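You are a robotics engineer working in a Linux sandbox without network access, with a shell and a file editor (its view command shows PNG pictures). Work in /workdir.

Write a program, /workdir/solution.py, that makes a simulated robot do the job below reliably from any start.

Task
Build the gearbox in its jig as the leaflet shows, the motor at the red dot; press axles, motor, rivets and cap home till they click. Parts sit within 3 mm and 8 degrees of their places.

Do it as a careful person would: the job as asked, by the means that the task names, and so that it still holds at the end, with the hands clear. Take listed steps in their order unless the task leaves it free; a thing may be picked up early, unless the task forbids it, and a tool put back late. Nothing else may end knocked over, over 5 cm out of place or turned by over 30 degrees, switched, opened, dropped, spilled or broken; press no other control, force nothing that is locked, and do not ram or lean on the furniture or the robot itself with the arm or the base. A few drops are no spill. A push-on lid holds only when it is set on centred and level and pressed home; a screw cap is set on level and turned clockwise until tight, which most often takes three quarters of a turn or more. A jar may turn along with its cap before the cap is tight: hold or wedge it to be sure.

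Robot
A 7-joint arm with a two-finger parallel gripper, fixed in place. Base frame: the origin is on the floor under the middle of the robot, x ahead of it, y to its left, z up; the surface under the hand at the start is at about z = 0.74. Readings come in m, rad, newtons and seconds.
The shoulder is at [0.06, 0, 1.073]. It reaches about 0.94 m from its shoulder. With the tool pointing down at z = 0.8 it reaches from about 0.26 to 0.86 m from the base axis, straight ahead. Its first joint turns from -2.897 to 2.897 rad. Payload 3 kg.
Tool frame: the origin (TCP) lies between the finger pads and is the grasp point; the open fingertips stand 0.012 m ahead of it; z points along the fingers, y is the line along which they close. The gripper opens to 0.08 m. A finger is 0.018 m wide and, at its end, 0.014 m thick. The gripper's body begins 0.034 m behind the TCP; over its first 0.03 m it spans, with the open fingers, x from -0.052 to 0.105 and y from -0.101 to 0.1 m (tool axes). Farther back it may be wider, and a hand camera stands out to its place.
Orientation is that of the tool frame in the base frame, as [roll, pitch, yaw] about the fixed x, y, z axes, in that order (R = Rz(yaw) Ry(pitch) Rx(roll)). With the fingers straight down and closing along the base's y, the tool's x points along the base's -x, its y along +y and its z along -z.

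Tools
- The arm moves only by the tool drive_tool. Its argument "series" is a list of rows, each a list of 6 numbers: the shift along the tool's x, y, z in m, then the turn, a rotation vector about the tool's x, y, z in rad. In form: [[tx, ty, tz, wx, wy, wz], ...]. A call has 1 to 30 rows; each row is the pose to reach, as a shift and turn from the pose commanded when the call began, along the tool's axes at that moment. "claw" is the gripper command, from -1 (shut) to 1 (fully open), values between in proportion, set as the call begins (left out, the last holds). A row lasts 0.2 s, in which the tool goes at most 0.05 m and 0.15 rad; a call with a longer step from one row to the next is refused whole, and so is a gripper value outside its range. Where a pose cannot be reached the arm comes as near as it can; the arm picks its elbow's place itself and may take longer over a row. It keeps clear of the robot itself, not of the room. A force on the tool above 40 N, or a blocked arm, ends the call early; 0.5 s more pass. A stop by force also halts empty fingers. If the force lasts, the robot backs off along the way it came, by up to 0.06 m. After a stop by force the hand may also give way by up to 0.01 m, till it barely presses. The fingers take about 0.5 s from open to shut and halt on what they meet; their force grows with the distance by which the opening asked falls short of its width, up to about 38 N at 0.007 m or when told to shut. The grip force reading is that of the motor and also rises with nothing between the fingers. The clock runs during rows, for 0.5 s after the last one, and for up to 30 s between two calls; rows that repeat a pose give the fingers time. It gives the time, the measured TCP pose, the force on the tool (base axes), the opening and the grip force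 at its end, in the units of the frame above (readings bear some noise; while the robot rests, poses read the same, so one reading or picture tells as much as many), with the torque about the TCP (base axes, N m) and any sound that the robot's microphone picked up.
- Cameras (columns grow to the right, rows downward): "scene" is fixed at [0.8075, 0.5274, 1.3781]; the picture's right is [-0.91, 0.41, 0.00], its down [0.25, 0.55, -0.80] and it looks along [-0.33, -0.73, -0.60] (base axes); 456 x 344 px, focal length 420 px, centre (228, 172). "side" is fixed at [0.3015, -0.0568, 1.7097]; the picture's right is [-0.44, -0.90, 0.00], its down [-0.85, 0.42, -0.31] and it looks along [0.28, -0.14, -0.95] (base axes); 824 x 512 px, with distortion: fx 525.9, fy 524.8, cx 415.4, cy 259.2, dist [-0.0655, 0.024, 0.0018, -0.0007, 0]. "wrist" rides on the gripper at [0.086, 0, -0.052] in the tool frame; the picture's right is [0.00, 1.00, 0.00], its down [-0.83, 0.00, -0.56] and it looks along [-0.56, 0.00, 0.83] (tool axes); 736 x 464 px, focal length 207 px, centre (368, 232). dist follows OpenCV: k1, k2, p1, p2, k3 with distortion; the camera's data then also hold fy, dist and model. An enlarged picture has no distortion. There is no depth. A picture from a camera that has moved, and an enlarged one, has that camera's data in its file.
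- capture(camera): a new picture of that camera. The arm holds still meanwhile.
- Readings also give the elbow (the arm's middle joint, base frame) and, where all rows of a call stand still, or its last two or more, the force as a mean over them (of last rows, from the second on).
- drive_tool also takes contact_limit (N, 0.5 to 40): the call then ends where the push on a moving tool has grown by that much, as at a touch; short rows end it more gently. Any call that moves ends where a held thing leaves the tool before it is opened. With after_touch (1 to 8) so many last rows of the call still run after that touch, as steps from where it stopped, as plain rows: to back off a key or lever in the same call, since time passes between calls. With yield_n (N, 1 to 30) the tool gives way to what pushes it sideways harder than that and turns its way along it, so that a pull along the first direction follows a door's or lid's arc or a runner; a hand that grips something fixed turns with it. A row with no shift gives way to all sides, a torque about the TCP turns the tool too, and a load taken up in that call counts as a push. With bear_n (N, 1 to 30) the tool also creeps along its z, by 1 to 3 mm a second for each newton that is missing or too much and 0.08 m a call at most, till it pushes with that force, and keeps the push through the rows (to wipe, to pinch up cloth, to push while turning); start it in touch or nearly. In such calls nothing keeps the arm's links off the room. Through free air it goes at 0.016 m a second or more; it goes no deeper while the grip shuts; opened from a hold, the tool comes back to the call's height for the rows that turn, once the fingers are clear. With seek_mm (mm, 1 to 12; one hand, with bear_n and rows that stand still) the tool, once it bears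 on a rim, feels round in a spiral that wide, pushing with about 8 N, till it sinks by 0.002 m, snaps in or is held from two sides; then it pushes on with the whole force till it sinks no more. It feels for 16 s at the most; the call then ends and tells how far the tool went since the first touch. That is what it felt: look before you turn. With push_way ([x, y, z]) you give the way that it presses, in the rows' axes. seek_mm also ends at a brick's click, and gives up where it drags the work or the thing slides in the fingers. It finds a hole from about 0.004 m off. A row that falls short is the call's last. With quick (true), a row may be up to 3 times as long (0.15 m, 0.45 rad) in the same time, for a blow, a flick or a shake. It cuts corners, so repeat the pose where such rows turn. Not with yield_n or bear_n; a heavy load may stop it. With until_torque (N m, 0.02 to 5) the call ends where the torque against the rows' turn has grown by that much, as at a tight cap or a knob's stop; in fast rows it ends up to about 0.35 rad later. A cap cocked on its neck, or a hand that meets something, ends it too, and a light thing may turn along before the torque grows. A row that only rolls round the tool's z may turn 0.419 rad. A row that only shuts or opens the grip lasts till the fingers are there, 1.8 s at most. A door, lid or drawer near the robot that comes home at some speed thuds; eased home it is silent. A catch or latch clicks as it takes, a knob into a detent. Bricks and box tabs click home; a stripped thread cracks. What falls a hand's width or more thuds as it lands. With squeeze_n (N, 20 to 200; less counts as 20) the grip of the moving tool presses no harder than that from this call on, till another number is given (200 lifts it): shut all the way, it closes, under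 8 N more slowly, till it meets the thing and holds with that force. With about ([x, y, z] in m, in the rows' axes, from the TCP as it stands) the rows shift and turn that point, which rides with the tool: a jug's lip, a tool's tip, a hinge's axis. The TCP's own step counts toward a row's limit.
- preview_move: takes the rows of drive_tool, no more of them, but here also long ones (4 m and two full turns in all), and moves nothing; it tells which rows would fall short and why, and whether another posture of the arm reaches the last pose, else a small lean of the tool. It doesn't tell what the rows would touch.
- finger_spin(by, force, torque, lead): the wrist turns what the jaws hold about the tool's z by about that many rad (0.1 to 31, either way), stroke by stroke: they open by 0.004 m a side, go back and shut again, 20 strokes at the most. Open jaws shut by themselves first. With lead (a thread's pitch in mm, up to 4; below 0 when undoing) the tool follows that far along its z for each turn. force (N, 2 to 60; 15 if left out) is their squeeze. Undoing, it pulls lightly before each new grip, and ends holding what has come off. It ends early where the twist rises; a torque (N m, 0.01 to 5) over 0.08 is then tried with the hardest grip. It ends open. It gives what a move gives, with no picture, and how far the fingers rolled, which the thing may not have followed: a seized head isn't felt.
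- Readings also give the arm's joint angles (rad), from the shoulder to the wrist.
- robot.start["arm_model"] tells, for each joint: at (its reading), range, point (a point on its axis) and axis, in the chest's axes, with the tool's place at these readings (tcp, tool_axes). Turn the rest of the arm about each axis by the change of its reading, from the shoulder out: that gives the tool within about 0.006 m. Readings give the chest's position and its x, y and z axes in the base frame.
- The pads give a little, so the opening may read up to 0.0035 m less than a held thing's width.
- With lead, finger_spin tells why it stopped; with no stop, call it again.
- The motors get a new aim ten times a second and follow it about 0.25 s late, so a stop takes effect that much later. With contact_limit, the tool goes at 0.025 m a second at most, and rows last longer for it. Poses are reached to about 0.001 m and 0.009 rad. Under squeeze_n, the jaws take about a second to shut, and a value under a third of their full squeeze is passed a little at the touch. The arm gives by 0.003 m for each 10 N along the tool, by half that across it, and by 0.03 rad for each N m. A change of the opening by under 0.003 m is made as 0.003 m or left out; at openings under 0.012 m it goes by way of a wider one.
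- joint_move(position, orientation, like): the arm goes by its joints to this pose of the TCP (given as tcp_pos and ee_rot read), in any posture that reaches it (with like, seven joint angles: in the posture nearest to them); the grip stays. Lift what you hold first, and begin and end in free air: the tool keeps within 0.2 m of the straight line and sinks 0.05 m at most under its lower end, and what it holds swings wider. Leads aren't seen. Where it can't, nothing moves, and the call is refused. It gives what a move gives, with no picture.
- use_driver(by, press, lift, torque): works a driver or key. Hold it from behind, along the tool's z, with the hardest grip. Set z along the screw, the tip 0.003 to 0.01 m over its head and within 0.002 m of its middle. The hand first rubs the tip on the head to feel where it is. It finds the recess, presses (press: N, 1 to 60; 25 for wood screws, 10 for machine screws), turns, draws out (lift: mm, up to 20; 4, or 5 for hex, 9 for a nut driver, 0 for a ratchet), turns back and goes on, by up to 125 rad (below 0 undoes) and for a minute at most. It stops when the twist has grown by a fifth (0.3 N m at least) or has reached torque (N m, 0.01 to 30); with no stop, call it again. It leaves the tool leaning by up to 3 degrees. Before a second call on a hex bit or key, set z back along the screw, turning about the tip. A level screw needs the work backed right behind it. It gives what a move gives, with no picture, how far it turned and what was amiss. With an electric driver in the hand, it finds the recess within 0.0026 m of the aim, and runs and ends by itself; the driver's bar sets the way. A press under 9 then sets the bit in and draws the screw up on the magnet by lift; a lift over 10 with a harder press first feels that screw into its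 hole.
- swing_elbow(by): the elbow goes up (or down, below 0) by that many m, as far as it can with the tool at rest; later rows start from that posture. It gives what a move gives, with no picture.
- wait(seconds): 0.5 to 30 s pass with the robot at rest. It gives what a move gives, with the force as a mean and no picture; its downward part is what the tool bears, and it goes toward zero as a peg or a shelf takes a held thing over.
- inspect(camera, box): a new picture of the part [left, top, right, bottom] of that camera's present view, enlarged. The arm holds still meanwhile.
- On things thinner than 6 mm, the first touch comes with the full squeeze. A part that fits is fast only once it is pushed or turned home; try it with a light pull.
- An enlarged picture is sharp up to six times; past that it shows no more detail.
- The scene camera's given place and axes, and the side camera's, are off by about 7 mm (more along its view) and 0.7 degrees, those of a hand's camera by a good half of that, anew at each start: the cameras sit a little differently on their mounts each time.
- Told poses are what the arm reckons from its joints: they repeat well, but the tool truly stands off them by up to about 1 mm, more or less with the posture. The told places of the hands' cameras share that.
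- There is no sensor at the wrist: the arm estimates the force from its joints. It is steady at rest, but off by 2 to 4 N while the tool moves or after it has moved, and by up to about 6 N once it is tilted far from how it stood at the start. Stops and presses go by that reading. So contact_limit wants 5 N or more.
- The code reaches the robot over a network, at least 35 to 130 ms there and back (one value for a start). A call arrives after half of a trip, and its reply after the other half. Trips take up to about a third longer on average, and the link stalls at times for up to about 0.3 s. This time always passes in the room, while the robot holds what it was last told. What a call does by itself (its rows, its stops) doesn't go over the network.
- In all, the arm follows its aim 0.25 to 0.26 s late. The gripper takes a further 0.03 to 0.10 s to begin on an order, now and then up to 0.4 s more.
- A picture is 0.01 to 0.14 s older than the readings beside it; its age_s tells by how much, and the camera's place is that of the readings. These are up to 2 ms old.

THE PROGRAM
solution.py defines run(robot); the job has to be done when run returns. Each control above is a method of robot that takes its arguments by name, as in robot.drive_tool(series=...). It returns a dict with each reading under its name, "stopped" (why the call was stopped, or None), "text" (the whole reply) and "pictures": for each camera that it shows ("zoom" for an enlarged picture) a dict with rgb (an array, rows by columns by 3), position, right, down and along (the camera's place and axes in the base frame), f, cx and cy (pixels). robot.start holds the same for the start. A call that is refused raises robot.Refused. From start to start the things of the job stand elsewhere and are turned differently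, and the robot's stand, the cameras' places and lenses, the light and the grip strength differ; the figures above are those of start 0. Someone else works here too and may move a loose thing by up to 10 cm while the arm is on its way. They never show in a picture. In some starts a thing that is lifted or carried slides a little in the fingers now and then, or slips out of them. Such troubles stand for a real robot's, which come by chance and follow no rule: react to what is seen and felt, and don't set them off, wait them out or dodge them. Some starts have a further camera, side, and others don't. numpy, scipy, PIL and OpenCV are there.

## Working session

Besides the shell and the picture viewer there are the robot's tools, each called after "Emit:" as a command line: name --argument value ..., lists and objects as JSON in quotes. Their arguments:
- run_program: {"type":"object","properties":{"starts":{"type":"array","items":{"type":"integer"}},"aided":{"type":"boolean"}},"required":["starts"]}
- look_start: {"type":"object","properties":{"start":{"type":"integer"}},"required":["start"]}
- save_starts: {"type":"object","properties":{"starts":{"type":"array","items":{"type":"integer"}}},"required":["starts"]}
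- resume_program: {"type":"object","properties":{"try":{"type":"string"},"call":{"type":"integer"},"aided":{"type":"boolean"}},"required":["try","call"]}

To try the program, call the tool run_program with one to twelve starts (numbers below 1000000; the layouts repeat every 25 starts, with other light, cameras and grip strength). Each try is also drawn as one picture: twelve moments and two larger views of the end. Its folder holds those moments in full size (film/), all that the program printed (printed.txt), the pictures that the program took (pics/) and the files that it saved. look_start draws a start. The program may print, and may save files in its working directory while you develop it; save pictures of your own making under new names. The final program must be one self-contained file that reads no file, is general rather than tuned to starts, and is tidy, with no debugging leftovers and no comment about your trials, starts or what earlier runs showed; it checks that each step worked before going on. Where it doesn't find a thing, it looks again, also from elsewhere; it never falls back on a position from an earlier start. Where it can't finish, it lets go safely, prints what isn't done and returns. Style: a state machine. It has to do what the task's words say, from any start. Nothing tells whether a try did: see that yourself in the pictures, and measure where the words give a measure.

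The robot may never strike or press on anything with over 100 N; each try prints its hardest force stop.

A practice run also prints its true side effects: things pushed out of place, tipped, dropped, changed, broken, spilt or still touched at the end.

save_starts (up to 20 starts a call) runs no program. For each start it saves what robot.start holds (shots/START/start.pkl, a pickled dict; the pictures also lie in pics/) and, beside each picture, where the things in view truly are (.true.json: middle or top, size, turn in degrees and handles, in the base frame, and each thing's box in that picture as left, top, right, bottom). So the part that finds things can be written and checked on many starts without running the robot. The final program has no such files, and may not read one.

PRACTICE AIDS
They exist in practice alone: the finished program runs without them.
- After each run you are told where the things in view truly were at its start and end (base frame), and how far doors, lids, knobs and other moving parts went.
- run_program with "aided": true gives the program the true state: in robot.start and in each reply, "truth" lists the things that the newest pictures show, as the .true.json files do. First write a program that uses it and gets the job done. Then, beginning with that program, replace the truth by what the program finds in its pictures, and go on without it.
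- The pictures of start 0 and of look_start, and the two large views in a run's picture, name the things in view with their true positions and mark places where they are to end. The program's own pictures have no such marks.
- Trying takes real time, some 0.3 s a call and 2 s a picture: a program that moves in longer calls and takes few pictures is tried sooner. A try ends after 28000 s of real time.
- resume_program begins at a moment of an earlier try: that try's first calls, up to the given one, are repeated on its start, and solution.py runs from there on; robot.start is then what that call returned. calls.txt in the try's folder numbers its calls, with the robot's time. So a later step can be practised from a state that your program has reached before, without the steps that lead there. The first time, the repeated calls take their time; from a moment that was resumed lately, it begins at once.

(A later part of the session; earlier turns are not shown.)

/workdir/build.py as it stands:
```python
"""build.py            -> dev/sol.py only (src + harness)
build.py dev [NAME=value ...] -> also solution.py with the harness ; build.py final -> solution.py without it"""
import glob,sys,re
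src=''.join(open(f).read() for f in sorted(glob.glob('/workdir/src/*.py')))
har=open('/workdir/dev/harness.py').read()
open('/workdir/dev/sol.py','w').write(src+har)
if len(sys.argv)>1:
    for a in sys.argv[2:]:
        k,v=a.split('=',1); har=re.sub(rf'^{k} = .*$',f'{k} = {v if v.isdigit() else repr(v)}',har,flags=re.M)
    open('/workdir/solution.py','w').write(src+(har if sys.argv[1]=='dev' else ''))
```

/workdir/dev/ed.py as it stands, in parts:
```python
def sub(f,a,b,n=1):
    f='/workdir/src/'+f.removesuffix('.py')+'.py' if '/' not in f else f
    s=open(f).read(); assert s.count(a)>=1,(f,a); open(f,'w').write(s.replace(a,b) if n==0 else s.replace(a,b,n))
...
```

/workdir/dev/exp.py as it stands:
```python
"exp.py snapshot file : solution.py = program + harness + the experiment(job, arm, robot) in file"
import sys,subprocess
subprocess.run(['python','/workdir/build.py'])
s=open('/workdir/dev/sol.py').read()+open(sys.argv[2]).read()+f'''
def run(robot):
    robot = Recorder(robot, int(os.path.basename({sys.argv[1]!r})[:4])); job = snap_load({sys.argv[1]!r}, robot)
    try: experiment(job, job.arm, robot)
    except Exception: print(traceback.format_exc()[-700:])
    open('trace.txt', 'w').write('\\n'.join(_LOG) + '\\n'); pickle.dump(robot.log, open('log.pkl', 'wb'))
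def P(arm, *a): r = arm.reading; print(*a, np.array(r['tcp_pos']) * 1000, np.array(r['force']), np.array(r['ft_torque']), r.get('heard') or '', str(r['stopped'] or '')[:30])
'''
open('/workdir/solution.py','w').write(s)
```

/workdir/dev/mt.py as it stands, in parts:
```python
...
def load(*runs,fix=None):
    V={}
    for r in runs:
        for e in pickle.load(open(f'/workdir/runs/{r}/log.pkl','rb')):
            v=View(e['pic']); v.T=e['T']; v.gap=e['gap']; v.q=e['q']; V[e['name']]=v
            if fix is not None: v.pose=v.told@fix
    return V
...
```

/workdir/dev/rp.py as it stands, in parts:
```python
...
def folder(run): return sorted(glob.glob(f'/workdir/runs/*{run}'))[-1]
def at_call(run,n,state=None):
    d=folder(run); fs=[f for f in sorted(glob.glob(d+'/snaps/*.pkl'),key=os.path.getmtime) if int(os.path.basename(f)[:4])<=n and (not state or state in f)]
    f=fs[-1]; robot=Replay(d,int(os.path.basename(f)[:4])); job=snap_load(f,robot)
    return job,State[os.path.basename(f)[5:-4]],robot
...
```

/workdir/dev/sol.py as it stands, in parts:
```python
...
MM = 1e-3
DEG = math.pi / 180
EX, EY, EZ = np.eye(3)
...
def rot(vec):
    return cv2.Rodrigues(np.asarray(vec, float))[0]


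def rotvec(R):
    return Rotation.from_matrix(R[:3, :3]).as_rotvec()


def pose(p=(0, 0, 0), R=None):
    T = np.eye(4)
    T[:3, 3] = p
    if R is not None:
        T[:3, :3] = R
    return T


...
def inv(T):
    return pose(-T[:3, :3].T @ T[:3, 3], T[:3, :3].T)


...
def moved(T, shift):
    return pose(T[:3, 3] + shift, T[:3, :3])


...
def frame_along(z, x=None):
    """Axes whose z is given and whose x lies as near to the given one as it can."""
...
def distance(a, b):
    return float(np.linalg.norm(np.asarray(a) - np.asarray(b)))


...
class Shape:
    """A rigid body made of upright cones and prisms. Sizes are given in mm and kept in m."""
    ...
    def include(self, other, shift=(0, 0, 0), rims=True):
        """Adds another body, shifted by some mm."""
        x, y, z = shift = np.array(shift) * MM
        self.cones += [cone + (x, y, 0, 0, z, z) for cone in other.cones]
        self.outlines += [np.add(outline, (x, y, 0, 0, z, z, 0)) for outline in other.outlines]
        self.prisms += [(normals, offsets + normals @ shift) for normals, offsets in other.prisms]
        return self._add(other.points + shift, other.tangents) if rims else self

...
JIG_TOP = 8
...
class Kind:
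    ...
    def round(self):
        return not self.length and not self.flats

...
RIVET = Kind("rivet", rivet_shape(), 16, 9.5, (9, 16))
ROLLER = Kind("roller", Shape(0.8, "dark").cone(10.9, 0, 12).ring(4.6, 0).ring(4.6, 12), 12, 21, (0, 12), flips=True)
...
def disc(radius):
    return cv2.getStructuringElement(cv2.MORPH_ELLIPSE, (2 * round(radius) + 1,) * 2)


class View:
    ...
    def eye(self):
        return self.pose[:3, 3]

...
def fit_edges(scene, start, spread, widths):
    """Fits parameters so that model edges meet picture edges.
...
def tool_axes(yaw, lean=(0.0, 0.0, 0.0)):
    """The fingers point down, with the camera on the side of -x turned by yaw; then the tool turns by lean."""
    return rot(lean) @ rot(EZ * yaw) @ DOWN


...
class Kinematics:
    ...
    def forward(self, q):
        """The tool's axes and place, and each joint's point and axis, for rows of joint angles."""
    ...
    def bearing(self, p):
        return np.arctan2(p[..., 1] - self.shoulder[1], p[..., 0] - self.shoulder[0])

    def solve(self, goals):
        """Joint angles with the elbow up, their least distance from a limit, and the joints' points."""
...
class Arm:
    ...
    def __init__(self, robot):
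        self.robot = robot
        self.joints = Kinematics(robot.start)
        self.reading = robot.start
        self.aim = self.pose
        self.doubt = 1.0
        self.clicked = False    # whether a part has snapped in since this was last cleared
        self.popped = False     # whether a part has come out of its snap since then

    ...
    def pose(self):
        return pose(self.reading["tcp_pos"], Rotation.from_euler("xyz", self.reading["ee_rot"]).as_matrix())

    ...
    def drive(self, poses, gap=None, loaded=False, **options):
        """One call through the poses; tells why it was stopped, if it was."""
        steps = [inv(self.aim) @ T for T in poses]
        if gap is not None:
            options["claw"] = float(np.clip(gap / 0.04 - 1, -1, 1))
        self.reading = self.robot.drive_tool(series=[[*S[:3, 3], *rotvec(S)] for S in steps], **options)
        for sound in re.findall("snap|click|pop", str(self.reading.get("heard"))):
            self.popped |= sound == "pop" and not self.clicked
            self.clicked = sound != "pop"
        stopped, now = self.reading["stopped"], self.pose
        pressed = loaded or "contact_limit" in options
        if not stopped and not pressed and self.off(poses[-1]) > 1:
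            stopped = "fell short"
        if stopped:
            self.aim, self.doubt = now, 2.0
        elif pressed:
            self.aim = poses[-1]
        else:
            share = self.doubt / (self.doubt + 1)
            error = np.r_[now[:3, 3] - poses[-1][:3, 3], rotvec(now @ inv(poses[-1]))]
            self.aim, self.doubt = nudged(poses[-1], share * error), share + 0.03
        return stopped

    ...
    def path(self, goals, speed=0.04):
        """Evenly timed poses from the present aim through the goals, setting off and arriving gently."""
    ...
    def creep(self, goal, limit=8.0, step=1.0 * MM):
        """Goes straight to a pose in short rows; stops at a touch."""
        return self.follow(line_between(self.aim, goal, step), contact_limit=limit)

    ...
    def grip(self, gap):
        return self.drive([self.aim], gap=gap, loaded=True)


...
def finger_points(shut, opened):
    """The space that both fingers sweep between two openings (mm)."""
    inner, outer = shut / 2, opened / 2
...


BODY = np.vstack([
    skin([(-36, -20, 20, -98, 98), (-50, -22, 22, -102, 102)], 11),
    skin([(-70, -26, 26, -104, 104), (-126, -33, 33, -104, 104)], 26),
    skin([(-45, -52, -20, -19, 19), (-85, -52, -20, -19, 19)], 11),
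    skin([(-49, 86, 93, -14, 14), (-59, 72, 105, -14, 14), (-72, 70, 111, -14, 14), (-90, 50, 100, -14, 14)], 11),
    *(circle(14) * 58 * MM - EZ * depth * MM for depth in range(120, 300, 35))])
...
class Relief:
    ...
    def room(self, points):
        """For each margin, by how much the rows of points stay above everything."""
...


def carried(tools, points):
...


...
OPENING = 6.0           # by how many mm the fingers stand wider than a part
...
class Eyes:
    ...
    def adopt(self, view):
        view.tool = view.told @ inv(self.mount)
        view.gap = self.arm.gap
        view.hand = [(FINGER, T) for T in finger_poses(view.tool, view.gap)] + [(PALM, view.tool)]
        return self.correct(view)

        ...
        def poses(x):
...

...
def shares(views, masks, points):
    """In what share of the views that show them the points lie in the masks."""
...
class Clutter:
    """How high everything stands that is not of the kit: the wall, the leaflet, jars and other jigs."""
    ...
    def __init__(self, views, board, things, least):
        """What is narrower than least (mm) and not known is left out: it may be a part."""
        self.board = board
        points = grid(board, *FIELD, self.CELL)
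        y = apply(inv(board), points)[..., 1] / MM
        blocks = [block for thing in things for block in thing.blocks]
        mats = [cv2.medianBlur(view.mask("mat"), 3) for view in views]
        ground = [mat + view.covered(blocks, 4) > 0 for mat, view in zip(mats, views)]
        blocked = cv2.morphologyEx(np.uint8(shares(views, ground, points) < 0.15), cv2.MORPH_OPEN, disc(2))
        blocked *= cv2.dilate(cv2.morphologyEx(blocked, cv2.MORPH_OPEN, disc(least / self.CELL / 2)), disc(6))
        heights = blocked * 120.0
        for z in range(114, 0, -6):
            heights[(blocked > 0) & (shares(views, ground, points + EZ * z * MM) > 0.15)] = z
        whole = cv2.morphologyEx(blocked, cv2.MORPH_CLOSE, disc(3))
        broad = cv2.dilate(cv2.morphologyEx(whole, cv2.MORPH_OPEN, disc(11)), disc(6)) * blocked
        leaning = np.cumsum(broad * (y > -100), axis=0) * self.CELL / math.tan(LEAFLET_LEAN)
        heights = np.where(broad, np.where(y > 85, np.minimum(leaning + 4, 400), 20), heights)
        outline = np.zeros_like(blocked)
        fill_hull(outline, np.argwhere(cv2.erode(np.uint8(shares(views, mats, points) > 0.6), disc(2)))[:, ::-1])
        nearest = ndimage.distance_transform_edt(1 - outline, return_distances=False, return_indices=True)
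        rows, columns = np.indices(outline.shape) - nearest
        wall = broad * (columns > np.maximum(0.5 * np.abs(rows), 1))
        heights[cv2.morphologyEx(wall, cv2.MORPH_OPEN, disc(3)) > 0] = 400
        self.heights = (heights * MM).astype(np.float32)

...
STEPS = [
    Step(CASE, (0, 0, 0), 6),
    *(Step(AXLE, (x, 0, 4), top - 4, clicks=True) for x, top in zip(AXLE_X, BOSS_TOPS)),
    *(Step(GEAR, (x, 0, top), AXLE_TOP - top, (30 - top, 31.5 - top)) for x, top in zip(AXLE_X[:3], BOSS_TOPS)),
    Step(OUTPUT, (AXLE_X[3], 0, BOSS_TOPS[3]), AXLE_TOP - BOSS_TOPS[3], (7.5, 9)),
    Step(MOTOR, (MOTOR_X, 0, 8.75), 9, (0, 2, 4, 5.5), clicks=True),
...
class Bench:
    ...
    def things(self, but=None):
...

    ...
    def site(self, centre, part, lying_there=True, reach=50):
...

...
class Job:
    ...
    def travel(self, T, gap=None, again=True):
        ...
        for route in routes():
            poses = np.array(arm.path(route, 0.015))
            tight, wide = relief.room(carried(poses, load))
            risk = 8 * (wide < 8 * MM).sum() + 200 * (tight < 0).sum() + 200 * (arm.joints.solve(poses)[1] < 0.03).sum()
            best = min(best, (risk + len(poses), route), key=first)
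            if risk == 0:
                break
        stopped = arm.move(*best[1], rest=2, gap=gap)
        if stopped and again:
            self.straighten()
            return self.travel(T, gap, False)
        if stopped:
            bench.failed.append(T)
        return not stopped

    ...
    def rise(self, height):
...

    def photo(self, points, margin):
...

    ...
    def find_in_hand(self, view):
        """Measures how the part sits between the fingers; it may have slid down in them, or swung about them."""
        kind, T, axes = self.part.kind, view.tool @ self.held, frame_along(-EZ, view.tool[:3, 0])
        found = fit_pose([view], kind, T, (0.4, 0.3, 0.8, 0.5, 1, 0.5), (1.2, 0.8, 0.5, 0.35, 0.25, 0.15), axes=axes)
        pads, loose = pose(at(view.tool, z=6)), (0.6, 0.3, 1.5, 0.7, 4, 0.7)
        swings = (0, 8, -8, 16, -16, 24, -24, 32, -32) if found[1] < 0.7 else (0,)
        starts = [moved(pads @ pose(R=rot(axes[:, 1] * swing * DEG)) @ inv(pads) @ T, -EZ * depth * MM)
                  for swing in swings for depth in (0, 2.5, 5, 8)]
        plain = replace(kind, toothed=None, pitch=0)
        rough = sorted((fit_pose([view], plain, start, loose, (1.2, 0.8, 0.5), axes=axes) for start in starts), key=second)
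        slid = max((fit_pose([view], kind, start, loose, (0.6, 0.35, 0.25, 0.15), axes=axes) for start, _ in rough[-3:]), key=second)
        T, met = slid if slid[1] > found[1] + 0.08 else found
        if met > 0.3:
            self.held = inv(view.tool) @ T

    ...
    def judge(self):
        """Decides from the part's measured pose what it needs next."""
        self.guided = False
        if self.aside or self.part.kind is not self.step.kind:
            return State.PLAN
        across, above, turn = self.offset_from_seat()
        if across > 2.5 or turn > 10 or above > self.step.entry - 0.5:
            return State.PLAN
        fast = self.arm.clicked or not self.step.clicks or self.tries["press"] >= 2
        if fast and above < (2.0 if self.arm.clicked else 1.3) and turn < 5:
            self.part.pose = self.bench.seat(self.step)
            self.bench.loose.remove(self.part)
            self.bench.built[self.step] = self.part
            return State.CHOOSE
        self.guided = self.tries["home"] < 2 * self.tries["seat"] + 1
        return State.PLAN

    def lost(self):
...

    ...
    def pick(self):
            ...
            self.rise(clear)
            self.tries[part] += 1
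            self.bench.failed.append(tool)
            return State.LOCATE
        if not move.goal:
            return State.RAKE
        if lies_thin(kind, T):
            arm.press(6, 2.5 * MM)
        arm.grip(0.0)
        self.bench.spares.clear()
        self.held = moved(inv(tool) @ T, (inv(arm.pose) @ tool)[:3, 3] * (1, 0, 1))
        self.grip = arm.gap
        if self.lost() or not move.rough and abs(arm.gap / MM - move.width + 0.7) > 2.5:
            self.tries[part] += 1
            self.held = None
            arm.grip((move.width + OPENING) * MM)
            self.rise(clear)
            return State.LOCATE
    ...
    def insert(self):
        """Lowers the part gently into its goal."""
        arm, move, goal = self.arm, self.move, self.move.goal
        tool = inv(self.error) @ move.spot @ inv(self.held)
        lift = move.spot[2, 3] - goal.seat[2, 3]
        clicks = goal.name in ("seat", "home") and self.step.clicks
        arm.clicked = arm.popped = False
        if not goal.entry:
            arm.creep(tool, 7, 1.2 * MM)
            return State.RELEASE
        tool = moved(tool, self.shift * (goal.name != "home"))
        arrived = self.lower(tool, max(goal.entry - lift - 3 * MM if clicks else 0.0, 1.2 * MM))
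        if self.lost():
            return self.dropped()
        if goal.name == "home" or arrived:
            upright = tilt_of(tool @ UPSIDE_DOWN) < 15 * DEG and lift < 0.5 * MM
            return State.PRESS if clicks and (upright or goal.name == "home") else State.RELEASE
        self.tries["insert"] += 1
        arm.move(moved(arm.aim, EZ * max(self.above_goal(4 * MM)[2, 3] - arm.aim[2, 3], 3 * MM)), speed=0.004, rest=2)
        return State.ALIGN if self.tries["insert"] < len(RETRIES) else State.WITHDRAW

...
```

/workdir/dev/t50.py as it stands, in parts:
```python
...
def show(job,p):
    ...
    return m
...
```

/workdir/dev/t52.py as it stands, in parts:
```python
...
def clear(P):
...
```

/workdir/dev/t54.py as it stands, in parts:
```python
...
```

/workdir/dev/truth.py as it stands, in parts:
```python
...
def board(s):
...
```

Emit:
resume_program --try "023_start20" --call 412

```text
start 20: the program ran to its end; ended at 661 s after 12 calls; force stops 0; side effects: wj sleeve2 is still touched; picture: runs/026_start20/film.png
truly, at the start (base frame, m): grey gear case middle [0.342, 0.427, 0.757], turned 2.0 degrees; white gear middle [0.171, 0.785, 0.758], turned 0.0 degrees; white gear middle [0.221, 0.785, 0.758], turned 0.0 degrees; white gear middle [0.271, 0.785, 0.758], turned 0.0 degrees; orange output gear middle [0.358, 0.778, 0.762], turned -158.0 degrees; long red sleeve middle [0.059, 0.695, 0.748], turned -83.0 degrees; middle yellow sleeve middle [0.409, 0.697, 0.752], turned 68.0 degrees; short blue sleeve middle [0.306, 0.62, 0.744], turned 84.0 degrees; blue top plate middle [0.365, 0.557, 0.75], turned -1.0 degrees; black feed roller middle [0.396, 0.732, 0.752], turned -80.0 degrees; small motor middle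 [0.113, 0.686, 0.748], turned 167.0 degrees; black push rivet middle [0.49, 0.665, 0.745], turned 33.0 degrees; black push rivet middle [0.229, 0.736, 0.751], turned 164.0 degrees; black push rivet middle [0.096, 0.804, 0.745], turned -2.0 degrees; black push rivet middle [0.481, 0.61, 0.745], turned -69.0 degrees; green shaft cap middle [0.47, 0.508, 0.744], turned 149.0 degrees
truly, at the end (base frame, m): grey gear case middle [0.002, 0.62, 0.765], turned 0.0 degrees; white gear middle [-0.028, 0.62, 0.762], turned 48.0 degrees; white gear middle [-0.004, 0.62, 0.766], turned 59.0 degrees; white gear middle [0.02, 0.62, 0.77], turned 73.0 degrees; orange output gear middle [0.044, 0.62, 0.786], turned -128.0 degrees; long red sleeve middle [-0.028, 0.62, 0.773], turned -46.0 degrees; middle yellow sleeve middle [-0.004, 0.62, 0.775], turned 136.0 degrees; short blue sleeve middle [0.245, 0.584, 0.827], turned 78.0 degrees; blue top plate middle [0.365, 0.557, 0.75], turned -1.0 degrees; black feed roller middle [0.395, 0.732, 0.752], turned -80.0 degrees; small motor middle [-0.051, 0.62, 0.772], turned -180.0 degrees; black push rivet middle [0.49, 0.665, 0.745], turned 33.0 degrees; black push rivet middle [0.228, 0.738, 0.751], turned 79.0 degrees; black push rivet middle [0.096, 0.804, 0.745], turned -2.0 degrees; black push rivet middle [0.481, 0.61, 0.745], turned -69.0 degrees; green shaft cap middle [0.47, 0.508, 0.744], turned 149.0 degrees
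open 0.95 [ 0.   -0.62  8.41] pose diff [ 0.09  0.98 -0.45] fingers [0. 0. 0.] 0.00
grip 0.96 [-0.02  0.05  5.14] pose diff [ 0.18  0.89 -0.44] fingers [0. 0. 0.] 0.00
wait 0.96 [-0.02  0.03  5.14] pose diff [ 0.18  0.87 -0.34] fingers [0. 0. 0.] 0.00
risen 0.97 [0.01 0.03 5.13] pose diff [0.52 0.6  0.08] fingers [0. 0. 0.] 0.00
moved 0.96 [0.01 0.03 5.14] pose diff [ 0.43  0.6  -0.21] fingers [0. 0. 0.] 0.00
[-0.88  1.73  5.22]
```

```bash
cd /workdir/dev && cat > t56.py <<'E'
"readings vs told camera vs commands"
from rp import *
def RP(r): return pose(r['tcp_pos'],Rotation.from_euler('xyz',r['ee_rot']).as_matrix())
def CP(p): return pose(p['position'],Rotation.from_matrix(np.column_stack([p['right'],p['down'],p['along']])).as_matrix())
def vec(T): return np.r_[T[:3,3]/MM,rotvec(T)*1000]
for run in sys.argv[1:]:
    d=folder(run); log=pickle.load(open(d+'/log.pkl','rb')); st=pickle.load(open(d+'/start.pkl','rb'))
    M=inv(RP(st))@CP(st['pictures']['wrist']); D=[];E=[];prev=None;C=np.eye(4);last=None;ok=False;same=[]
    for n in sorted(log):
        name,kw,r=log[n]
        if name=='drive_tool':
            row=np.array(kw['series'][-1]); C=C@pose(row[:3],rot(row[3:])); last=r; ok&=not r['stopped']
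        elif name=='inspect':
            V=CP(r['pictures']['zoom'])@inv(M); P=RP(last); D.append(vec(inv(P)@V))
            if 'tcp_pos' in r: same.append(vec(inv(P)@RP(r)))
            if prev is not None and ok and 0.001<np.linalg.norm(C[:3,3])<0.12: E.append(np.r_[vec(inv(prev[0]@C)@V),vec(inv(prev[1]@C)@P)])
            prev=(V,P);C=np.eye(4);ok=True
        else: ok=False
    D=np.array(D);E=np.array(E)
    print(run,'cam-read mean',D.mean(0),'sd',D.std(0)); mad=1.48*np.median(np.abs(E-np.median(E,0)),0); print('   step miss: cam',mad[:6],'read',mad[6:],len(E), 'inspect-read sd',np.std(same,0) if same else None)
print(r.keys(), r['pictures']['zoom'])
E
python t56.py 023_start16 023_start18 023_start19 023_start20 023_start21
```

```text
023_start16 cam-read mean [-0.475 -0.059  0.063  0.208  0.246 -0.593] sd [0.593 0.511 0.23  0.853 1.207 0.678]
   step miss: cam [0.497 0.426 0.408 1.683 1.747 1.328] read [0.351 0.411 0.431 2.552 1.786 1.538] 86 inspect-read sd None
023_start18 cam-read mean [ 0.579 -0.806 -0.082  0.289 -0.402  0.031] sd [0.555 0.516 0.208 0.811 0.882 0.618]
   step miss: cam [0.67  0.44  0.468 1.967 2.177 1.999] read [0.445 0.336 0.366 2.091 2.386 2.477] 97 inspect-read sd None
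023_start19 cam-read mean [ 0.336 -0.213  0.123 -0.096 -0.098  1.354] sd [0.445 0.527 0.233 1.022 1.165 0.652]
   step miss: cam [0.497 0.398 0.482 1.198 1.12  1.543] read [0.402 0.433 0.352 1.235 0.888 2.173] 93 inspect-read sd None
023_start20 cam-read mean [-0.058  0.893 -0.171  0.534 -1.245 -1.251] sd [0.342 0.361 0.186 0.831 0.809 0.636]
   step miss: cam [0.334 0.39  0.417 1.545 1.654 2.589] read [0.432 0.334 0.44  1.326 2.096 2.835] 87 inspect-read sd None
023_start21 cam-read mean [ 0.669  0.175 -0.193 -0.03  -0.162 -0.109] sd [0.386 0.417 0.248 0.762 0.729 0.625]
   step miss: cam [0.401 0.493 0.402 1.45  1.572 2.595] read [0.425 0.387 0.416 1.368 2.136 2.759] 91 inspect-read sd NoneTraceback (most recent call last):
  File "/workdir/dev/t56.py", line 21, in <module>
    print(r.keys(), r['pictures']['zoom'])
                    ~~~~~~~~~~~~~^^^^^^^^
KeyError: 'zoom'
```

```bash
cd /workdir && cat > dev/x7.py <<'E'
def experiment(job, arm, robot):
    np.set_printoptions(precision=2, suppress=True)
    bench = job.bench; job.rise(8 * MM)
    base = arm.aim; ax = frame_along(-EZ, base[:3, 0])
    shape = Shape()
    for step in bench.built: shape.include(step.kind.shape, np.add(step.seat, (0, 0, JIG_TOP)), rims=not step.kind.toothed)
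    x0 = None
    steps = [(0, 0.25 * i, 0) for i in range(8)] + [(0.25 * i, 0, 0) for i in range(8)] + [(0, 0, 1.1 * i) for i in range(1, 7)]
    for d in steps:
        T = moved(base, ax @ np.array(d) * MM)
        arm.drive([T] * 2, loaded=True)
        view = job.photo(np.vstack(bench.built[STEPS[0]].blocks), 3 * MM)
        held = [(job.part.kind.shape, view.tool @ job.held)]
        x, met = fit_edges(lambda x: [(view, shape, bench.jig.pose, held, moved(view.pose, x))], np.zeros(3) if x0 is None else x0, np.array([1.5, 1.5, 0.5 if x0 is None else 0.01]) * MM, (1.3, 0.8, 0.5, 0.35, 0.25))
        x0 = x if x0 is None else x0
        print(np.array(d), 'read', (arm.pose - T)[:3, 3] @ ax / MM, 'cam', (view.tool - T)[:3, 3] @ ax / MM, 'seen-cam', (x - x0) @ ax / MM, f'{met:.2f}')
E
python dev/exp.py /workdir/runs/023_start16/snaps/0285_INSERT.pkl dev/x7.py
```

```text
(no output)
```

Emit:
resume_program --try "023_start16" --call 285

```text
start 16: the program ran to its end; ended at 495 s after 45 calls; force stops 0; side effects: wj sleeve0 is still touched; picture: runs/027_start16/film.png
truly, at the start (base frame, m): grey gear case middle [0.486, -0.154, 0.757], turned 85.0 degrees; white gear middle [0.775, -0.103, 0.758], turned -90.0 degrees; white gear middle [0.775, -0.153, 0.758], turned -90.0 degrees; white gear middle [0.775, -0.203, 0.758], turned -90.0 degrees; orange output gear middle [0.723, -0.238, 0.762], turned 85.0 degrees; long red sleeve middle [0.646, -0.419, 0.748], turned -94.0 degrees; middle yellow sleeve middle [0.679, -0.414, 0.746], turned 163.0 degrees; short blue sleeve middle [0.442, -0.385, 0.744], turned 60.0 degrees; blue top plate middle [0.559, -0.357, 0.75], turned -97.0 degrees; black feed roller middle [0.572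, -0.096, 0.746], turned 67.0 degrees; small motor middle [0.625, -0.071, 0.749], turned -13.0 degrees; black push rivet middle [0.715, -0.334, 0.751], turned 99.0 degrees; black push rivet middle [0.769, -0.011, 0.745], turned -106.0 degrees; black push rivet middle [0.724, -0.422, 0.745], turned -134.0 degrees; black push rivet middle [0.742, -0.318, 0.751], turned 151.0 degrees; green shaft cap middle [0.784, -0.452, 0.744], turned 121.0 degrees
truly, at the end (base frame, m): grey gear case middle [0.62, 0.048, 0.765], turned -90.0 degrees; white gear middle [0.62, 0.078, 0.762], turned -33.0 degrees; white gear middle [0.62, 0.054, 0.766], turned -31.0 degrees; white gear middle [0.62, 0.03, 0.77], turned -31.0 degrees; orange output gear middle [0.62, 0.006, 0.786], turned 98.0 degrees; long red sleeve middle [0.62, 0.08, 0.797], turned 38.0 degrees; middle yellow sleeve middle [0.679, -0.414, 0.746], turned 163.0 degrees; short blue sleeve middle [0.442, -0.385, 0.744], turned 60.0 degrees; blue top plate middle [0.559, -0.357, 0.75], turned -97.0 degrees; black feed roller middle [0.572, -0.096, 0.746], turned 67.0 degrees; steel axle middle [0.62, 0.078, 0.769], turned -60.0 degrees; steel axle middle [0.62, 0.054, 0.769], turned -30.0 degrees; steel axle middle [0.62, 0.03, 0.769], turned -30.0 degrees; small motor middle [0.62, 0.101, 0.772], turned -90.0 degrees; black push rivet middle [0.715, -0.335, 0.751], turned 99.0 degrees; black push rivet middle [0.769, -0.011, 0.745], turned -106.0 degrees
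[0. 0. 0.] read [ 0.29  0.22 -0.13] cam [-0.65  0.29  0.03] seen-cam [0. 0. 0.] 0.58
[0.   0.25 0.  ] read [ 0.29 -0.03 -0.13] cam [-0.65  0.04  0.02] seen-cam [ 1.07 -0.17 -0.01] 0.73
[0.  0.5 0. ] read [ 0.29 -0.28 -0.13] cam [-0.65 -0.21  0.02] seen-cam [ 1.08 -0.17 -0.01] 0.74
[0.   0.75 0.  ] read [ 0.29 -0.53 -0.13] cam [-0.65 -0.46  0.02] seen-cam [ 1.07 -0.17 -0.01] 0.74
[0. 1. 0.] read [0.24 0.58 0.17] cam [-1.08  0.84 -0.02] seen-cam [ 1.38 -0.34 -0.01] 0.74
[0.   1.25 0.  ] read [0.36 0.4  0.27] cam [-1.08  0.6  -0.02] seen-cam [ 1.38 -0.29 -0.01] 0.76
[0.  1.5 0. ] read [0.24 0.08 0.17] cam [-1.08  0.35 -0.02] seen-cam [ 1.39 -0.32 -0.01] 0.75
[0.   1.75 0.  ] read [ 0.36 -0.1   0.17] cam [-1.08  0.1  -0.02] seen-cam [ 1.4  -0.31 -0.01] 0.75
[0. 0. 0.] read [0.39 0.2  0.07] cam [-0.99  0.59  0.  ] seen-cam [ 1.45 -0.43 -0.01] 0.73
[0.25 0.   0.  ] read [ 0.11  0.1  -0.03] cam [-1.24  0.58 -0.1 ] seen-cam [ 1.45 -0.46 -0.01] 0.75
[0.5 0.  0. ] read [-0.14  0.1  -0.03] cam [-1.5   0.58 -0.1 ] seen-cam [ 1.45 -0.44 -0.01] 0.74
[0.75 0.   0.  ] read [-0.39  0.1  -0.03] cam [-1.74  0.59 -0.1 ] seen-cam [ 1.44 -0.43 -0.01] 0.75
[1. 0. 0.] read [ 0.23 -0.55  0.07] cam [-1.06 -0.19  0.11] seen-cam [ 1.26 -0.34 -0.01] 0.74
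[1.25 0.   0.  ] read [-0.12 -0.52 -0.03] cam [-1.31 -0.19  0.01] seen-cam [ 1.24 -0.33 -0.01] 0.74
[1.5 0.  0. ] read [-0.37 -0.52 -0.03] cam [-1.56 -0.19  0.01] seen-cam [ 1.24 -0.32 -0.01] 0.75
[1.75 0.   0.  ] read [ 0.12  0.32 -0.03] cam [-1.29  0.58  0.01] seen-cam [ 1.36 -0.38 -0.01] 0.73
[0.  0.  1.1] read [-0.56  0.14 -0.23] cam [-1.41  0.17 -0.19] seen-cam [ 1.14 -0.21 -0.01] 0.74
[0.  0.  2.2] read [-0.44  0.21 -0.33] cam [-1.43  0.48 -0.2 ] seen-cam [ 1.18 -0.48 -0.01] 0.73
[0.  0.  3.3] read [-0.46  0.11 -0.23] cam [-1.45  0.4  -0.17] seen-cam [ 1.21 -0.44 -0.02] 0.71
[0.  0.  4.4] read [-0.49  0.02  0.07] cam [-1.44  0.08 -0.1 ] seen-cam [ 1.24 -0.13 -0.01] 0.75
[0.  0.  5.5] read [-0.32 -0.13 -0.03] cam [-1.29  0.25 -0.09] seen-cam [ 1.07 -0.31 -0.01] 0.73
[0.  0.  6.6] read [-0.17  0.03 -0.23] cam [-1.59  0.35 -0.12] seen-cam [ 1.38 -0.42 -0.02] 0.73
```

```bash
cd /workdir && cat > dev/x8.py <<'E'
def experiment(job, arm, robot):
    np.set_printoptions(precision=2, suppress=True)
    job.rise(30 * MM); base = arm.aim; b = arm.joints.bearing(base[:3, 3]); ax = rot(EZ * b); rng = np.random.default_rng(0)
    def off(T): return (arm.pose - T)[:3, 3] @ ax / MM
    def go(poses, **k): arm.drive(poses, loaded=True, **k)
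    for mode in ('plain', 'via1', 'via2', 'viaq', 'slope'):
        rows = []
        for i in range(9):
            T = moved(base, np.r_[rng.uniform(-1, 1, 2), -7] * MM)
            go([moved(base, rng.uniform(-8, 8, 3) * MM), base, base])
            via = moved(T, ax @ (3 * MM, 3 * MM, 4 * MM))
            if mode == 'viaq':
                q = np.array([arm.reading['joint angles']]); R0, p0, *_ = arm.joints.forward(q); R1, p1, *_ = arm.joints.forward(q + 0.006 * np.array([1, -1, 1, 1, 1, 1, -1]))
                via = pose(T[:3, 3] + p1[0] - p0[0], R1[0] @ R0[0].T @ T[:3, :3])
            if mode == 'plain': go(arm.path([T], 0.004) + [T])
            elif mode in ('via1', 'viaq'): go([via, via, T, T])
            elif mode == 'via2': go([via, via]); go([T])
            else: go([moved(T, ax @ (0, 6 * MM, 6 * MM)), moved(T, ax @ (0, 3 * MM, 3 * MM)), T])
            a = off(T); L = moved(T, -9.5 * MM * EZ); arm.creep(L, 7, 1.2 * MM); rows.append(np.r_[a, off(L)])
        rows = np.array(rows); print(mode, 'mean', rows.mean(0), 'sd', rows.std(0))
E
python dev/exp.py /workdir/runs/023_start16/snaps/0285_INSERT.pkl dev/x8.py
cd dev; cat > t57.py <<'E'
from rp import *
def RP(r): return pose(r['tcp_pos'],Rotation.from_euler('xyz',r['ee_rot']).as_matrix())
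def CP(p): return pose(p['position'],Rotation.from_matrix(np.column_stack([p['right'],p['down'],p['along']])).as_matrix())
for run in sys.argv[1:]:
    d=folder(run); log=pickle.load(open(d+'/log.pkl','rb')); A=[];B=[];Q=[]
    for n in sorted(log):
        name,kw,r=log[n]
        if name=='drive_tool': last=r
        elif name=='inspect': P=RP(last); A.append(np.hstack([np.eye(3),P[:3,:3]])); B.append((CP(r['pictures']['zoom'])-P)[:3,3]/MM)
    A=np.vstack(A);B=np.concatenate(B); x=np.linalg.lstsq(A,B,rcond=None)[0]; print(run,x,(A@x-B).reshape(-1,3).std(0))
E
python t57.py 023_start16 023_start18 023_start19 023_start20 023_start21
```

```text
023_start16 [ -0.912   0.523   0.851  86.413  -0.001 -52.017] [0.155 0.155 0.155]
023_start18 [  1.053   0.034   0.946  86.383  -0.017 -51.918] [0.168 0.152 0.16 ]
023_start19 [  0.901   0.215   0.706  86.389   0.012 -52.084] [0.157 0.171 0.181]
023_start20 [ -0.364  -0.557   0.571  86.398  -0.006 -51.971] [0.16  0.149 0.165]
023_start21 [  0.726   0.01    0.621  86.396  -0.018 -51.948] [0.16  0.147 0.177]
```

Emit:
resume_program --try "023_start16" --call 285

```text
start 16: the program ran to its end; ended at 685 s after 145 calls; force stops 0; side effects: wj sleeve0 is still touched; picture: runs/028_start16/film.png
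truly, at the start (base frame, m): grey gear case middle [0.486, -0.154, 0.757], turned 85.0 degrees; white gear middle [0.775, -0.103, 0.758], turned -90.0 degrees; white gear middle [0.775, -0.153, 0.758], turned -90.0 degrees; white gear middle [0.775, -0.203, 0.758], turned -90.0 degrees; orange output gear middle [0.723, -0.238, 0.762], turned 85.0 degrees; long red sleeve middle [0.646, -0.419, 0.748], turned -94.0 degrees; middle yellow sleeve middle [0.679, -0.414, 0.746], turned 163.0 degrees; short blue sleeve middle [0.442, -0.385, 0.744], turned 60.0 degrees; blue top plate middle [0.559, -0.357, 0.75], turned -97.0 degrees; black feed roller middle [0.572, -0.096, 0.746], turned 67.0 degrees; small motor middle [0.625, -0.071, 0.749], turned -13.0 degrees; black push rivet middle [0.715, -0.334, 0.751], turned 99.0 degrees; black push rivet middle [0.769, -0.011, 0.745], turned -106.0 degrees; black push rivet middle [0.724, -0.422, 0.745], turned -134.0 degrees; black push rivet middle [0.742, -0.318, 0.751], turned 151.0 degrees; green shaft cap middle [0.784, -0.452, 0.744], turned 121.0 degrees
truly, at the end (base frame, m): grey gear case middle [0.62, 0.048, 0.765], turned -90.0 degrees; white gear middle [0.62, 0.078, 0.762], turned -33.0 degrees; white gear middle [0.62, 0.054, 0.766], turned -31.0 degrees; white gear middle [0.62, 0.03, 0.77], turned -31.0 degrees; orange output gear middle [0.62, 0.006, 0.786], turned 98.0 degrees; long red sleeve middle [0.621, 0.079, 0.81], turned 34.0 degrees; middle yellow sleeve middle [0.679, -0.414, 0.746], turned 163.0 degrees; short blue sleeve middle [0.442, -0.385, 0.744], turned 60.0 degrees; blue top plate middle [0.559, -0.357, 0.75], turned -97.0 degrees; black feed roller middle [0.572, -0.096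, 0.746], turned 67.0 degrees; steel axle middle [0.62, 0.078, 0.769], turned -60.0 degrees; steel axle middle [0.62, 0.054, 0.769], turned -30.0 degrees; steel axle middle [0.62, 0.03, 0.769], turned -30.0 degrees; small motor middle [0.62, 0.101, 0.772], turned -90.0 degrees; black push rivet middle [0.715, -0.335, 0.751], turned 99.0 degrees; black push rivet middle [0.769, -0.011, 0.745], turned -106.0 degrees
plain mean [-0.28  0.08  0.37 -0.38  0.04  0.56] sd [0.29 0.29 0.35 0.2  0.17 0.33]
via1 mean [-0.43 -0.07  0.5  -0.56 -0.06  0.6 ] sd [0.32 0.28 0.2  0.29 0.17 0.27]
via2 mean [-0.31 -0.02  0.76 -0.5  -0.02  0.56] sd [0.23 0.19 0.26 0.24 0.2  0.27]
viaq mean [-0.86 -0.08  0.71 -0.62 -0.06  0.74] sd [0.22 0.29 0.22 0.14 0.23 0.25]
slope mean [-0.57 -0.08  0.78 -0.57  0.01  0.82] sd [0.24 0.33 0.22 0.19 0.27 0.3 ]
```

```bash
cd /workdir/dev && cat > t58.py <<'E'
from rp import *
def RP(r): return pose(r['tcp_pos'],Rotation.from_euler('xyz',r['ee_rot']).as_matrix())
rows=[]
for run in sys.argv[1:]:
    log=pickle.load(open(folder(run)+'/log.pkl','rb')); hist=[]
    for n in sorted(log):
        name,kw,r=log[n]
        if name=='inspect': continue
        if name!='drive_tool' or r['stopped']: hist=[]; continue
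        row=np.array(kw['series'][-1]); S=pose(row[:3],rot(row[3:])); P=RP(r); hist=[(Q,C@S) for Q,C in hist][-4:]
        free=abs(r['force'][2])<5 and len(kw['series'])>1 and 'contact_limit' not in kw and np.allclose(kw['series'][-1],kw['series'][-2])
        if free:
            for Q,C in hist:
                # position miss with the orientation error of the start removed by using both ends
                T=Q@C; dR=rotvec(P@inv(T)); mid=rot(dR/2)@(T[:3,3]-Q[:3,3])+Q[:3,3]
                rows.append((np.linalg.norm(C[:3,3]),np.linalg.norm(rotvec(C)),*((P[:3,3]-mid)/MM),*(dR*1000)))
            hist.append((P,np.eye(4)))
rows=np.array(rows)
for lo,hi in ((0,.02),(.02,.06),(.06,.12),(.12,.25),(.25,.45),(.45,1)):
  for a,b in ((0,.3),(.3,4)):
    s=rows[(rows[:,0]>=lo)&(rows[:,0]<hi)&(rows[:,1]>=a)&(rows[:,1]<b),2:]
    if len(s)>5: print(lo,hi,a,len(s),1.48*np.median(np.abs(s),0))
E
python t58.py 023_start16 023_start18 023_start19 023_start20 023_start21
```

```text
0 0.02 0 682 [0.405 0.304 0.452 2.516 2.301 2.32 ]
0 0.02 0.3 115 [0.396 0.337 0.406 3.668 2.775 3.321]
0.02 0.06 0 301 [0.453 0.369 0.474 2.545 2.009 2.96 ]
0.02 0.06 0.3 139 [0.381 0.351 0.377 3.366 3.56  3.368]
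0.06 0.12 0 356 [0.405 0.419 0.344 1.357 0.949 2.101]
0.06 0.12 0.3 395 [0.388 0.359 0.407 3.248 3.526 3.699]
0.12 0.25 0 524 [0.459 0.457 0.535 1.105 1.525 1.124]
0.12 0.25 0.3 752 [0.5   0.437 0.6   3.34  3.32  4.183]
0.25 0.45 0 383 [0.578 0.61  0.75  1.977 2.928 2.109]
0.25 0.45 0.3 905 [0.53  0.515 0.676 3.576 3.424 3.741]
0.45 1 0 31 [0.514 0.714 0.639 3.163 4.122 1.882]
0.45 1 0.3 185 [0.747 0.655 1.085 4.009 2.936 3.221]
```

```bash
cd /workdir && cat dev/ed.py && cat > /tmp/e.py <<'E'
import sys; sys.path.insert(0,'/workdir/dev')
from ed import *
sub('g_eyes','''        view.tool = view.told @ inv(self.mount)
        view.gap = self.arm.gap
''','''        """Ties a view to the arm's reading, from which the camera's own told place stands off a little."""
        view.tool, view.gap = self.arm.pose, self.arm.gap
        view.told = view.tool @ self.mount
''')
sub('e_arm','''        pressed = loaded or "contact_limit" in options
''','''        pressed = loaded or "contact_limit" in options
        self.doubt += (distance(self.aim[:3, 3], poses[-1][:3, 3]) / 0.22) ** 2
''')
sub('e_arm','''        self.doubt = 1.0
''','''        self.doubt = 1.0        # the aim's variance as a share of one reading's
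''')
sub('j_job','(0.4, 0.3, 0.8, 0.5, 1, 0.5)','(0.4, 0.3, 1.5, 0.5, 1, 0.5)')
sub('j_job','''        arm.grip(0.0)
        self.bench.spares.clear()''','''        arm.clicked = arm.popped = False
        arm.grip(0.0)
        self.bench.spares.clear()''')
sub('j_job','''        arm.clicked = arm.popped = False
        if not goal.entry:''','''        if not goal.entry:''')
sub('j_job','self.tries["home"] < 2 * self.tries["seat"] + 1','self.tries["home"] < 2 * self.tries["seat"] + 2')
sub('j_job','''        if stopped and again:
''','''        if self.held is not None and self.lost():
            return False
        if stopped and again:
''')
sub('h_find','''        blocked = cv2.morphologyEx(np.uint8(shares(views, ground, points) < 0.15), cv2.MORPH_OPEN, disc(2))
''','''        seen = shares(views, [np.ones_like(mat) for mat in mats], points) > 0.5
        last_seen = np.maximum.accumulate(seen * np.arange(len(seen))[:, None])
        free = np.take_along_axis(shares(views, ground, points), last_seen, 0)
        blocked = cv2.morphologyEx(np.uint8(free < 0.15), cv2.MORPH_OPEN, disc(2))
''')
E
python /tmp/e.py && python build.py && cd dev && python t54.py >/dev/null && cat > t59.py <<'E'
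from t50 import *
job,st,robot=at_call('023_start19',496,'PLAN'); b=job.bench; b.clutter=Clutter(job.views,b.board.pose,b.things(),16); show(job,job.part)
job,st,robot=at_call('023_start19',533,'PLAN'); b=job.bench; b.clutter=Clutter(job.views,b.board.pose,b.things(),16); b.loose=[p for p in b.loose if p.kind is not RIVET]; job.step=STEPS[-2]; show(job,job.part)
job,st,robot=at_call('021_start7',570,'PLAN'); b=job.bench; b.clutter=Clutter(job.views,b.board.pose,b.things(),16); show(job,job.part)
E
python t59.py
```

```text
def sub(f,a,b,n=1):
    f='/workdir/src/'+f.removesuffix('.py')+'.py' if '/' not in f else f
    s=open(f).read(); assert s.count(a)>=1,(f,a); open(f,'w').write(s.replace(a,b) if n==0 else s.replace(a,b,n))
def cut(f,a,b,new):
    "replaces from the start of a up to the start of b (None: the end)"
    f='/workdir/src/'+f.removesuffix('.py')+'.py' if '/' not in f else f
    s=open(f).read(); i=s.index(a); j=len(s) if b is None else s.index(b,i+1); open(f,'w').write(s[:i]+new+s[j:])
rivet t90 aside cost 13.2 w 10.3 rough True tilt 11->11 slant 8 spot t90 low 1.5 mid [ 6.669 -0.352 11.331] 10s
roller None 17
blue sleeve None 16
```

View /workdir/m.png

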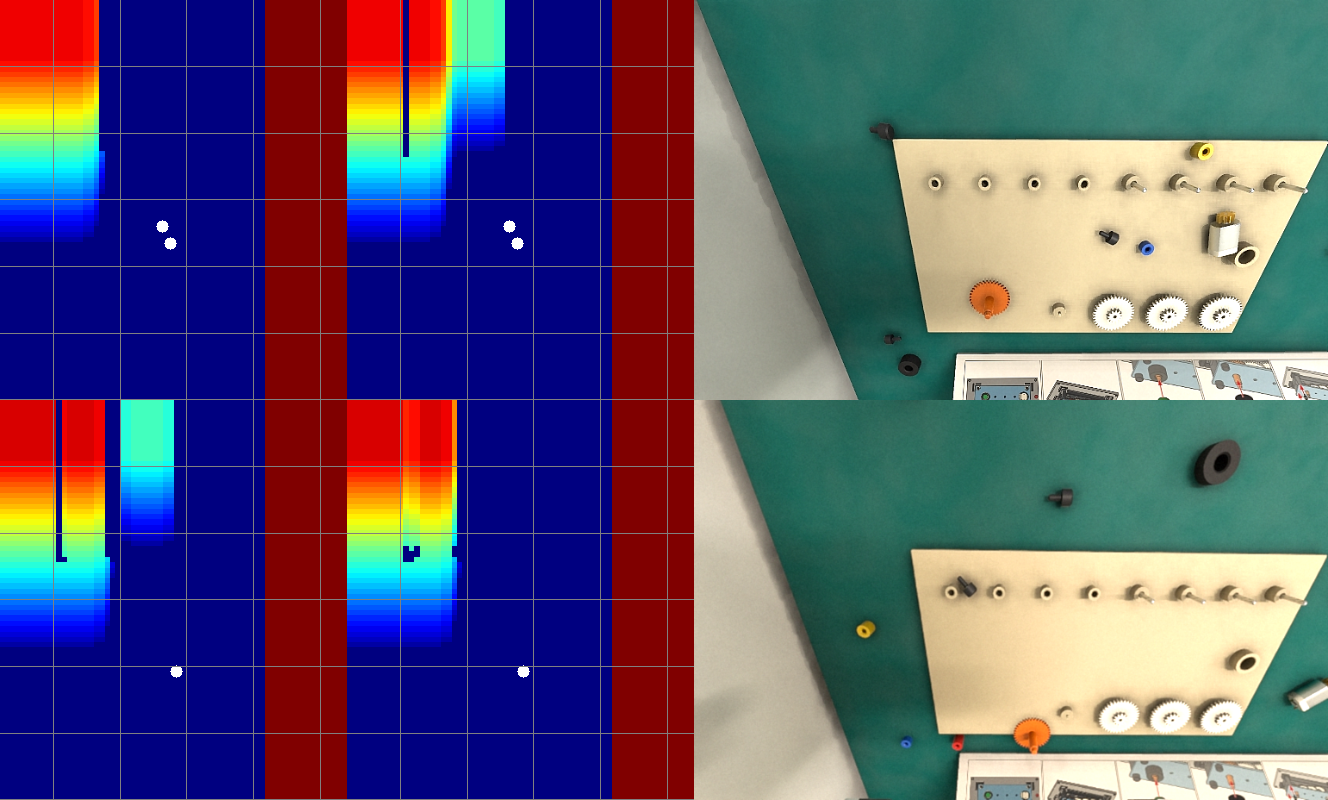

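```bash
cd /workdir && cat > /tmp/e.py <<'E'
import sys; sys.path.insert(0,'/workdir/dev')
from ed import *
sub('h_find','seen = shares(views, [np.ones_like(mat) for mat in mats], points) > 0.5','seen = cv2.erode(np.uint8(shares(views, [np.ones_like(mat) for mat in mats], points) > 0.5), disc(4))')
E
python /tmp/e.py && python build.py && cd dev && cat > t60.py <<'E'
from t50 import *
def explore(job,p):
    b=job.bench; B=b.board.pose; b.clutter=Clutter(job.first_views,B,b.things(),16); site=b.site(p.middle,p,reach=100); mid=p.middle
    print(p.kind.name,'reach',distance(mid[:2],b.joints.shoulder[:2]))
    F=finger_points(p.kind.width,p.kind.width+OPENING); A=[];rows=[]
    for yaw,slant,lean in itertools.product(range(0,360,5),range(-24,25,3),range(-40,41,5)):
        R=B[:3,:3]@tool_axes(yaw*DEG)@rot(EY*lean*DEG)@rot(EX*slant*DEG); P=F@R.T; z0=0.7*MM-P[:,2].min()
        c=R@np.array([-np.clip(lean/2,-6,6),0,10])*MM; place=mid-c; place[2]=b.floor+z0
        A.append(pose(place,R)); rows.append((yaw,slant,lean))
    A=np.array(A); rows=np.array(rows); q,room,_=b.joints.solve(A); ok=np.where(room>0.0)[0]
    t=np.concatenate([site.far.room(carried(A[c],BODY))[0] for c in np.array_split(ok,20)])/MM
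    for s in range(0,25,3):
        m=np.abs(rows[ok,1])==s; good=m&(t>0)
        if good.any():
            i=np.where(good)[0][np.argsort(-room[ok][good])[:4]]; print(s,good.sum(),[(tuple(rows[ok[k]]),round(room[ok[k]],2),round(t[k])) for k in i])
        else: print(s,'reachable',m.sum())
np.set_printoptions(legacy='1.25')
job,st,robot=at_call('023_start19',496,'PLAN'); explore(job,job.part); explore(job,next(p for p in job.bench.loose if p.kind is ROLLER))
job,st,robot=at_call('021_start7',570,'PLAN'); explore(job,job.part)
E
python t60.py 2>&1 | cut -c1-200
```

```text
rivet reach 0.8197644595719616
0 reachable 328
3 reachable 658
6 13 [((355, -6, -15), 0.24, 0), ((5, -6, -10), 0.24, 8), ((0, -6, -10), 0.22, 35), ((350, -6, -15), 0.19, 14)]
9 21 [((355, -9, -15), 0.37, 6), ((5, -9, -10), 0.36, 29), ((0, -9, -10), 0.35, 34), ((350, -9, -15), 0.33, 16)]
12 27 [((5, -12, -15), 0.5, 5), ((0, -12, -15), 0.48, 15), ((355, -12, -15), 0.46, 22), ((10, -12, -10), 0.45, 16)]
15 32 [((5, -15, -15), 0.55, 17), ((0, -15, -15), 0.54, 24), ((355, -15, -15), 0.54, 18), ((5, -15, -10), 0.52, 25)]
18 41 [((5, -18, -20), 0.57, 1), ((0, -18, -20), 0.57, 3), ((10, -18, -15), 0.57, 12), ((5, -18, -15), 0.57, 15)]
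21 51 [((5, -21, -20), 0.58, 13), ((5, -21, -15), 0.58, 15), ((0, -21, -15), 0.58, 15), ((10, -21, -15), 0.58, 15)]
24 65 [((10, -24, -20), 0.59, 9), ((5, -24, -20), 0.59, 9), ((0, -24, -15), 0.59, 10), ((355, -24, -15), 0.59, 10)]
roller reach 0.8493543093215494
0 reachable 158
3 reachable 323
6 reachable 334
9 reachable 342
12 reachable 389
15 reachable 448
18 6 [((355, -18, -5), 0.21, 7), ((0, -18, -5), 0.19, 17), ((5, -18, -5), 0.17, 16), ((355, -18, 0), 0.13, 15)]
21 12 [((0, -21, -10), 0.36, 5), ((355, -21, -10), 0.35, 8), ((350, -21, -5), 0.33, 1), ((355, -21, -5), 0.32, 13)]
24 15 [((355, -24, -10), 0.43, 8), ((350, -24, -10), 0.42, 1), ((350, -24, -5), 0.41, 9), ((355, -24, -5), 0.4, 9)]
blue sleeve reach 0.8655140374294774
0 reachable 77
3 reachable 152
6 reachable 179
9 reachable 195
12 reachable 207
15 reachable 234
18 reachable 270
21 9 [((350, -21, -20), 0.17, 7), ((0, -21, -15), 0.15, 12), ((5, -21, -15), 0.14, 4), ((355, -21, -15), 0.14, 15)]
24 29 [((355, -24, -20), 0.3, 4), ((350, -24, -20), 0.27, 3), ((355, -24, -15), 0.25, 10), ((0, -24, -15), 0.25, 10)]
```

```bash
cd /workdir && (echo 'TESTS=[(200,14,0,0),(200,14,1,0),(200,14,2.4,0),(200,14,-1,0),(200,14,-2,0),(200,14,0,0.7),(200,14,2.4,0.7),(200,14,4.5,0.7),(200,14,0,1.5),(200,14,2.4,1.5),(200,14,6,0),(200,0,6,0),(200,0,-3,0),(200,0,2.4,0),(200,0,0,0),(200,0,0,0)]'; cat dev/x5.py) > dev/x5a.py; python dev/exp.py /workdir/runs/023_start18/snaps/0432_PICK.pkl dev/x5a.py
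```

```text
(no output)
```

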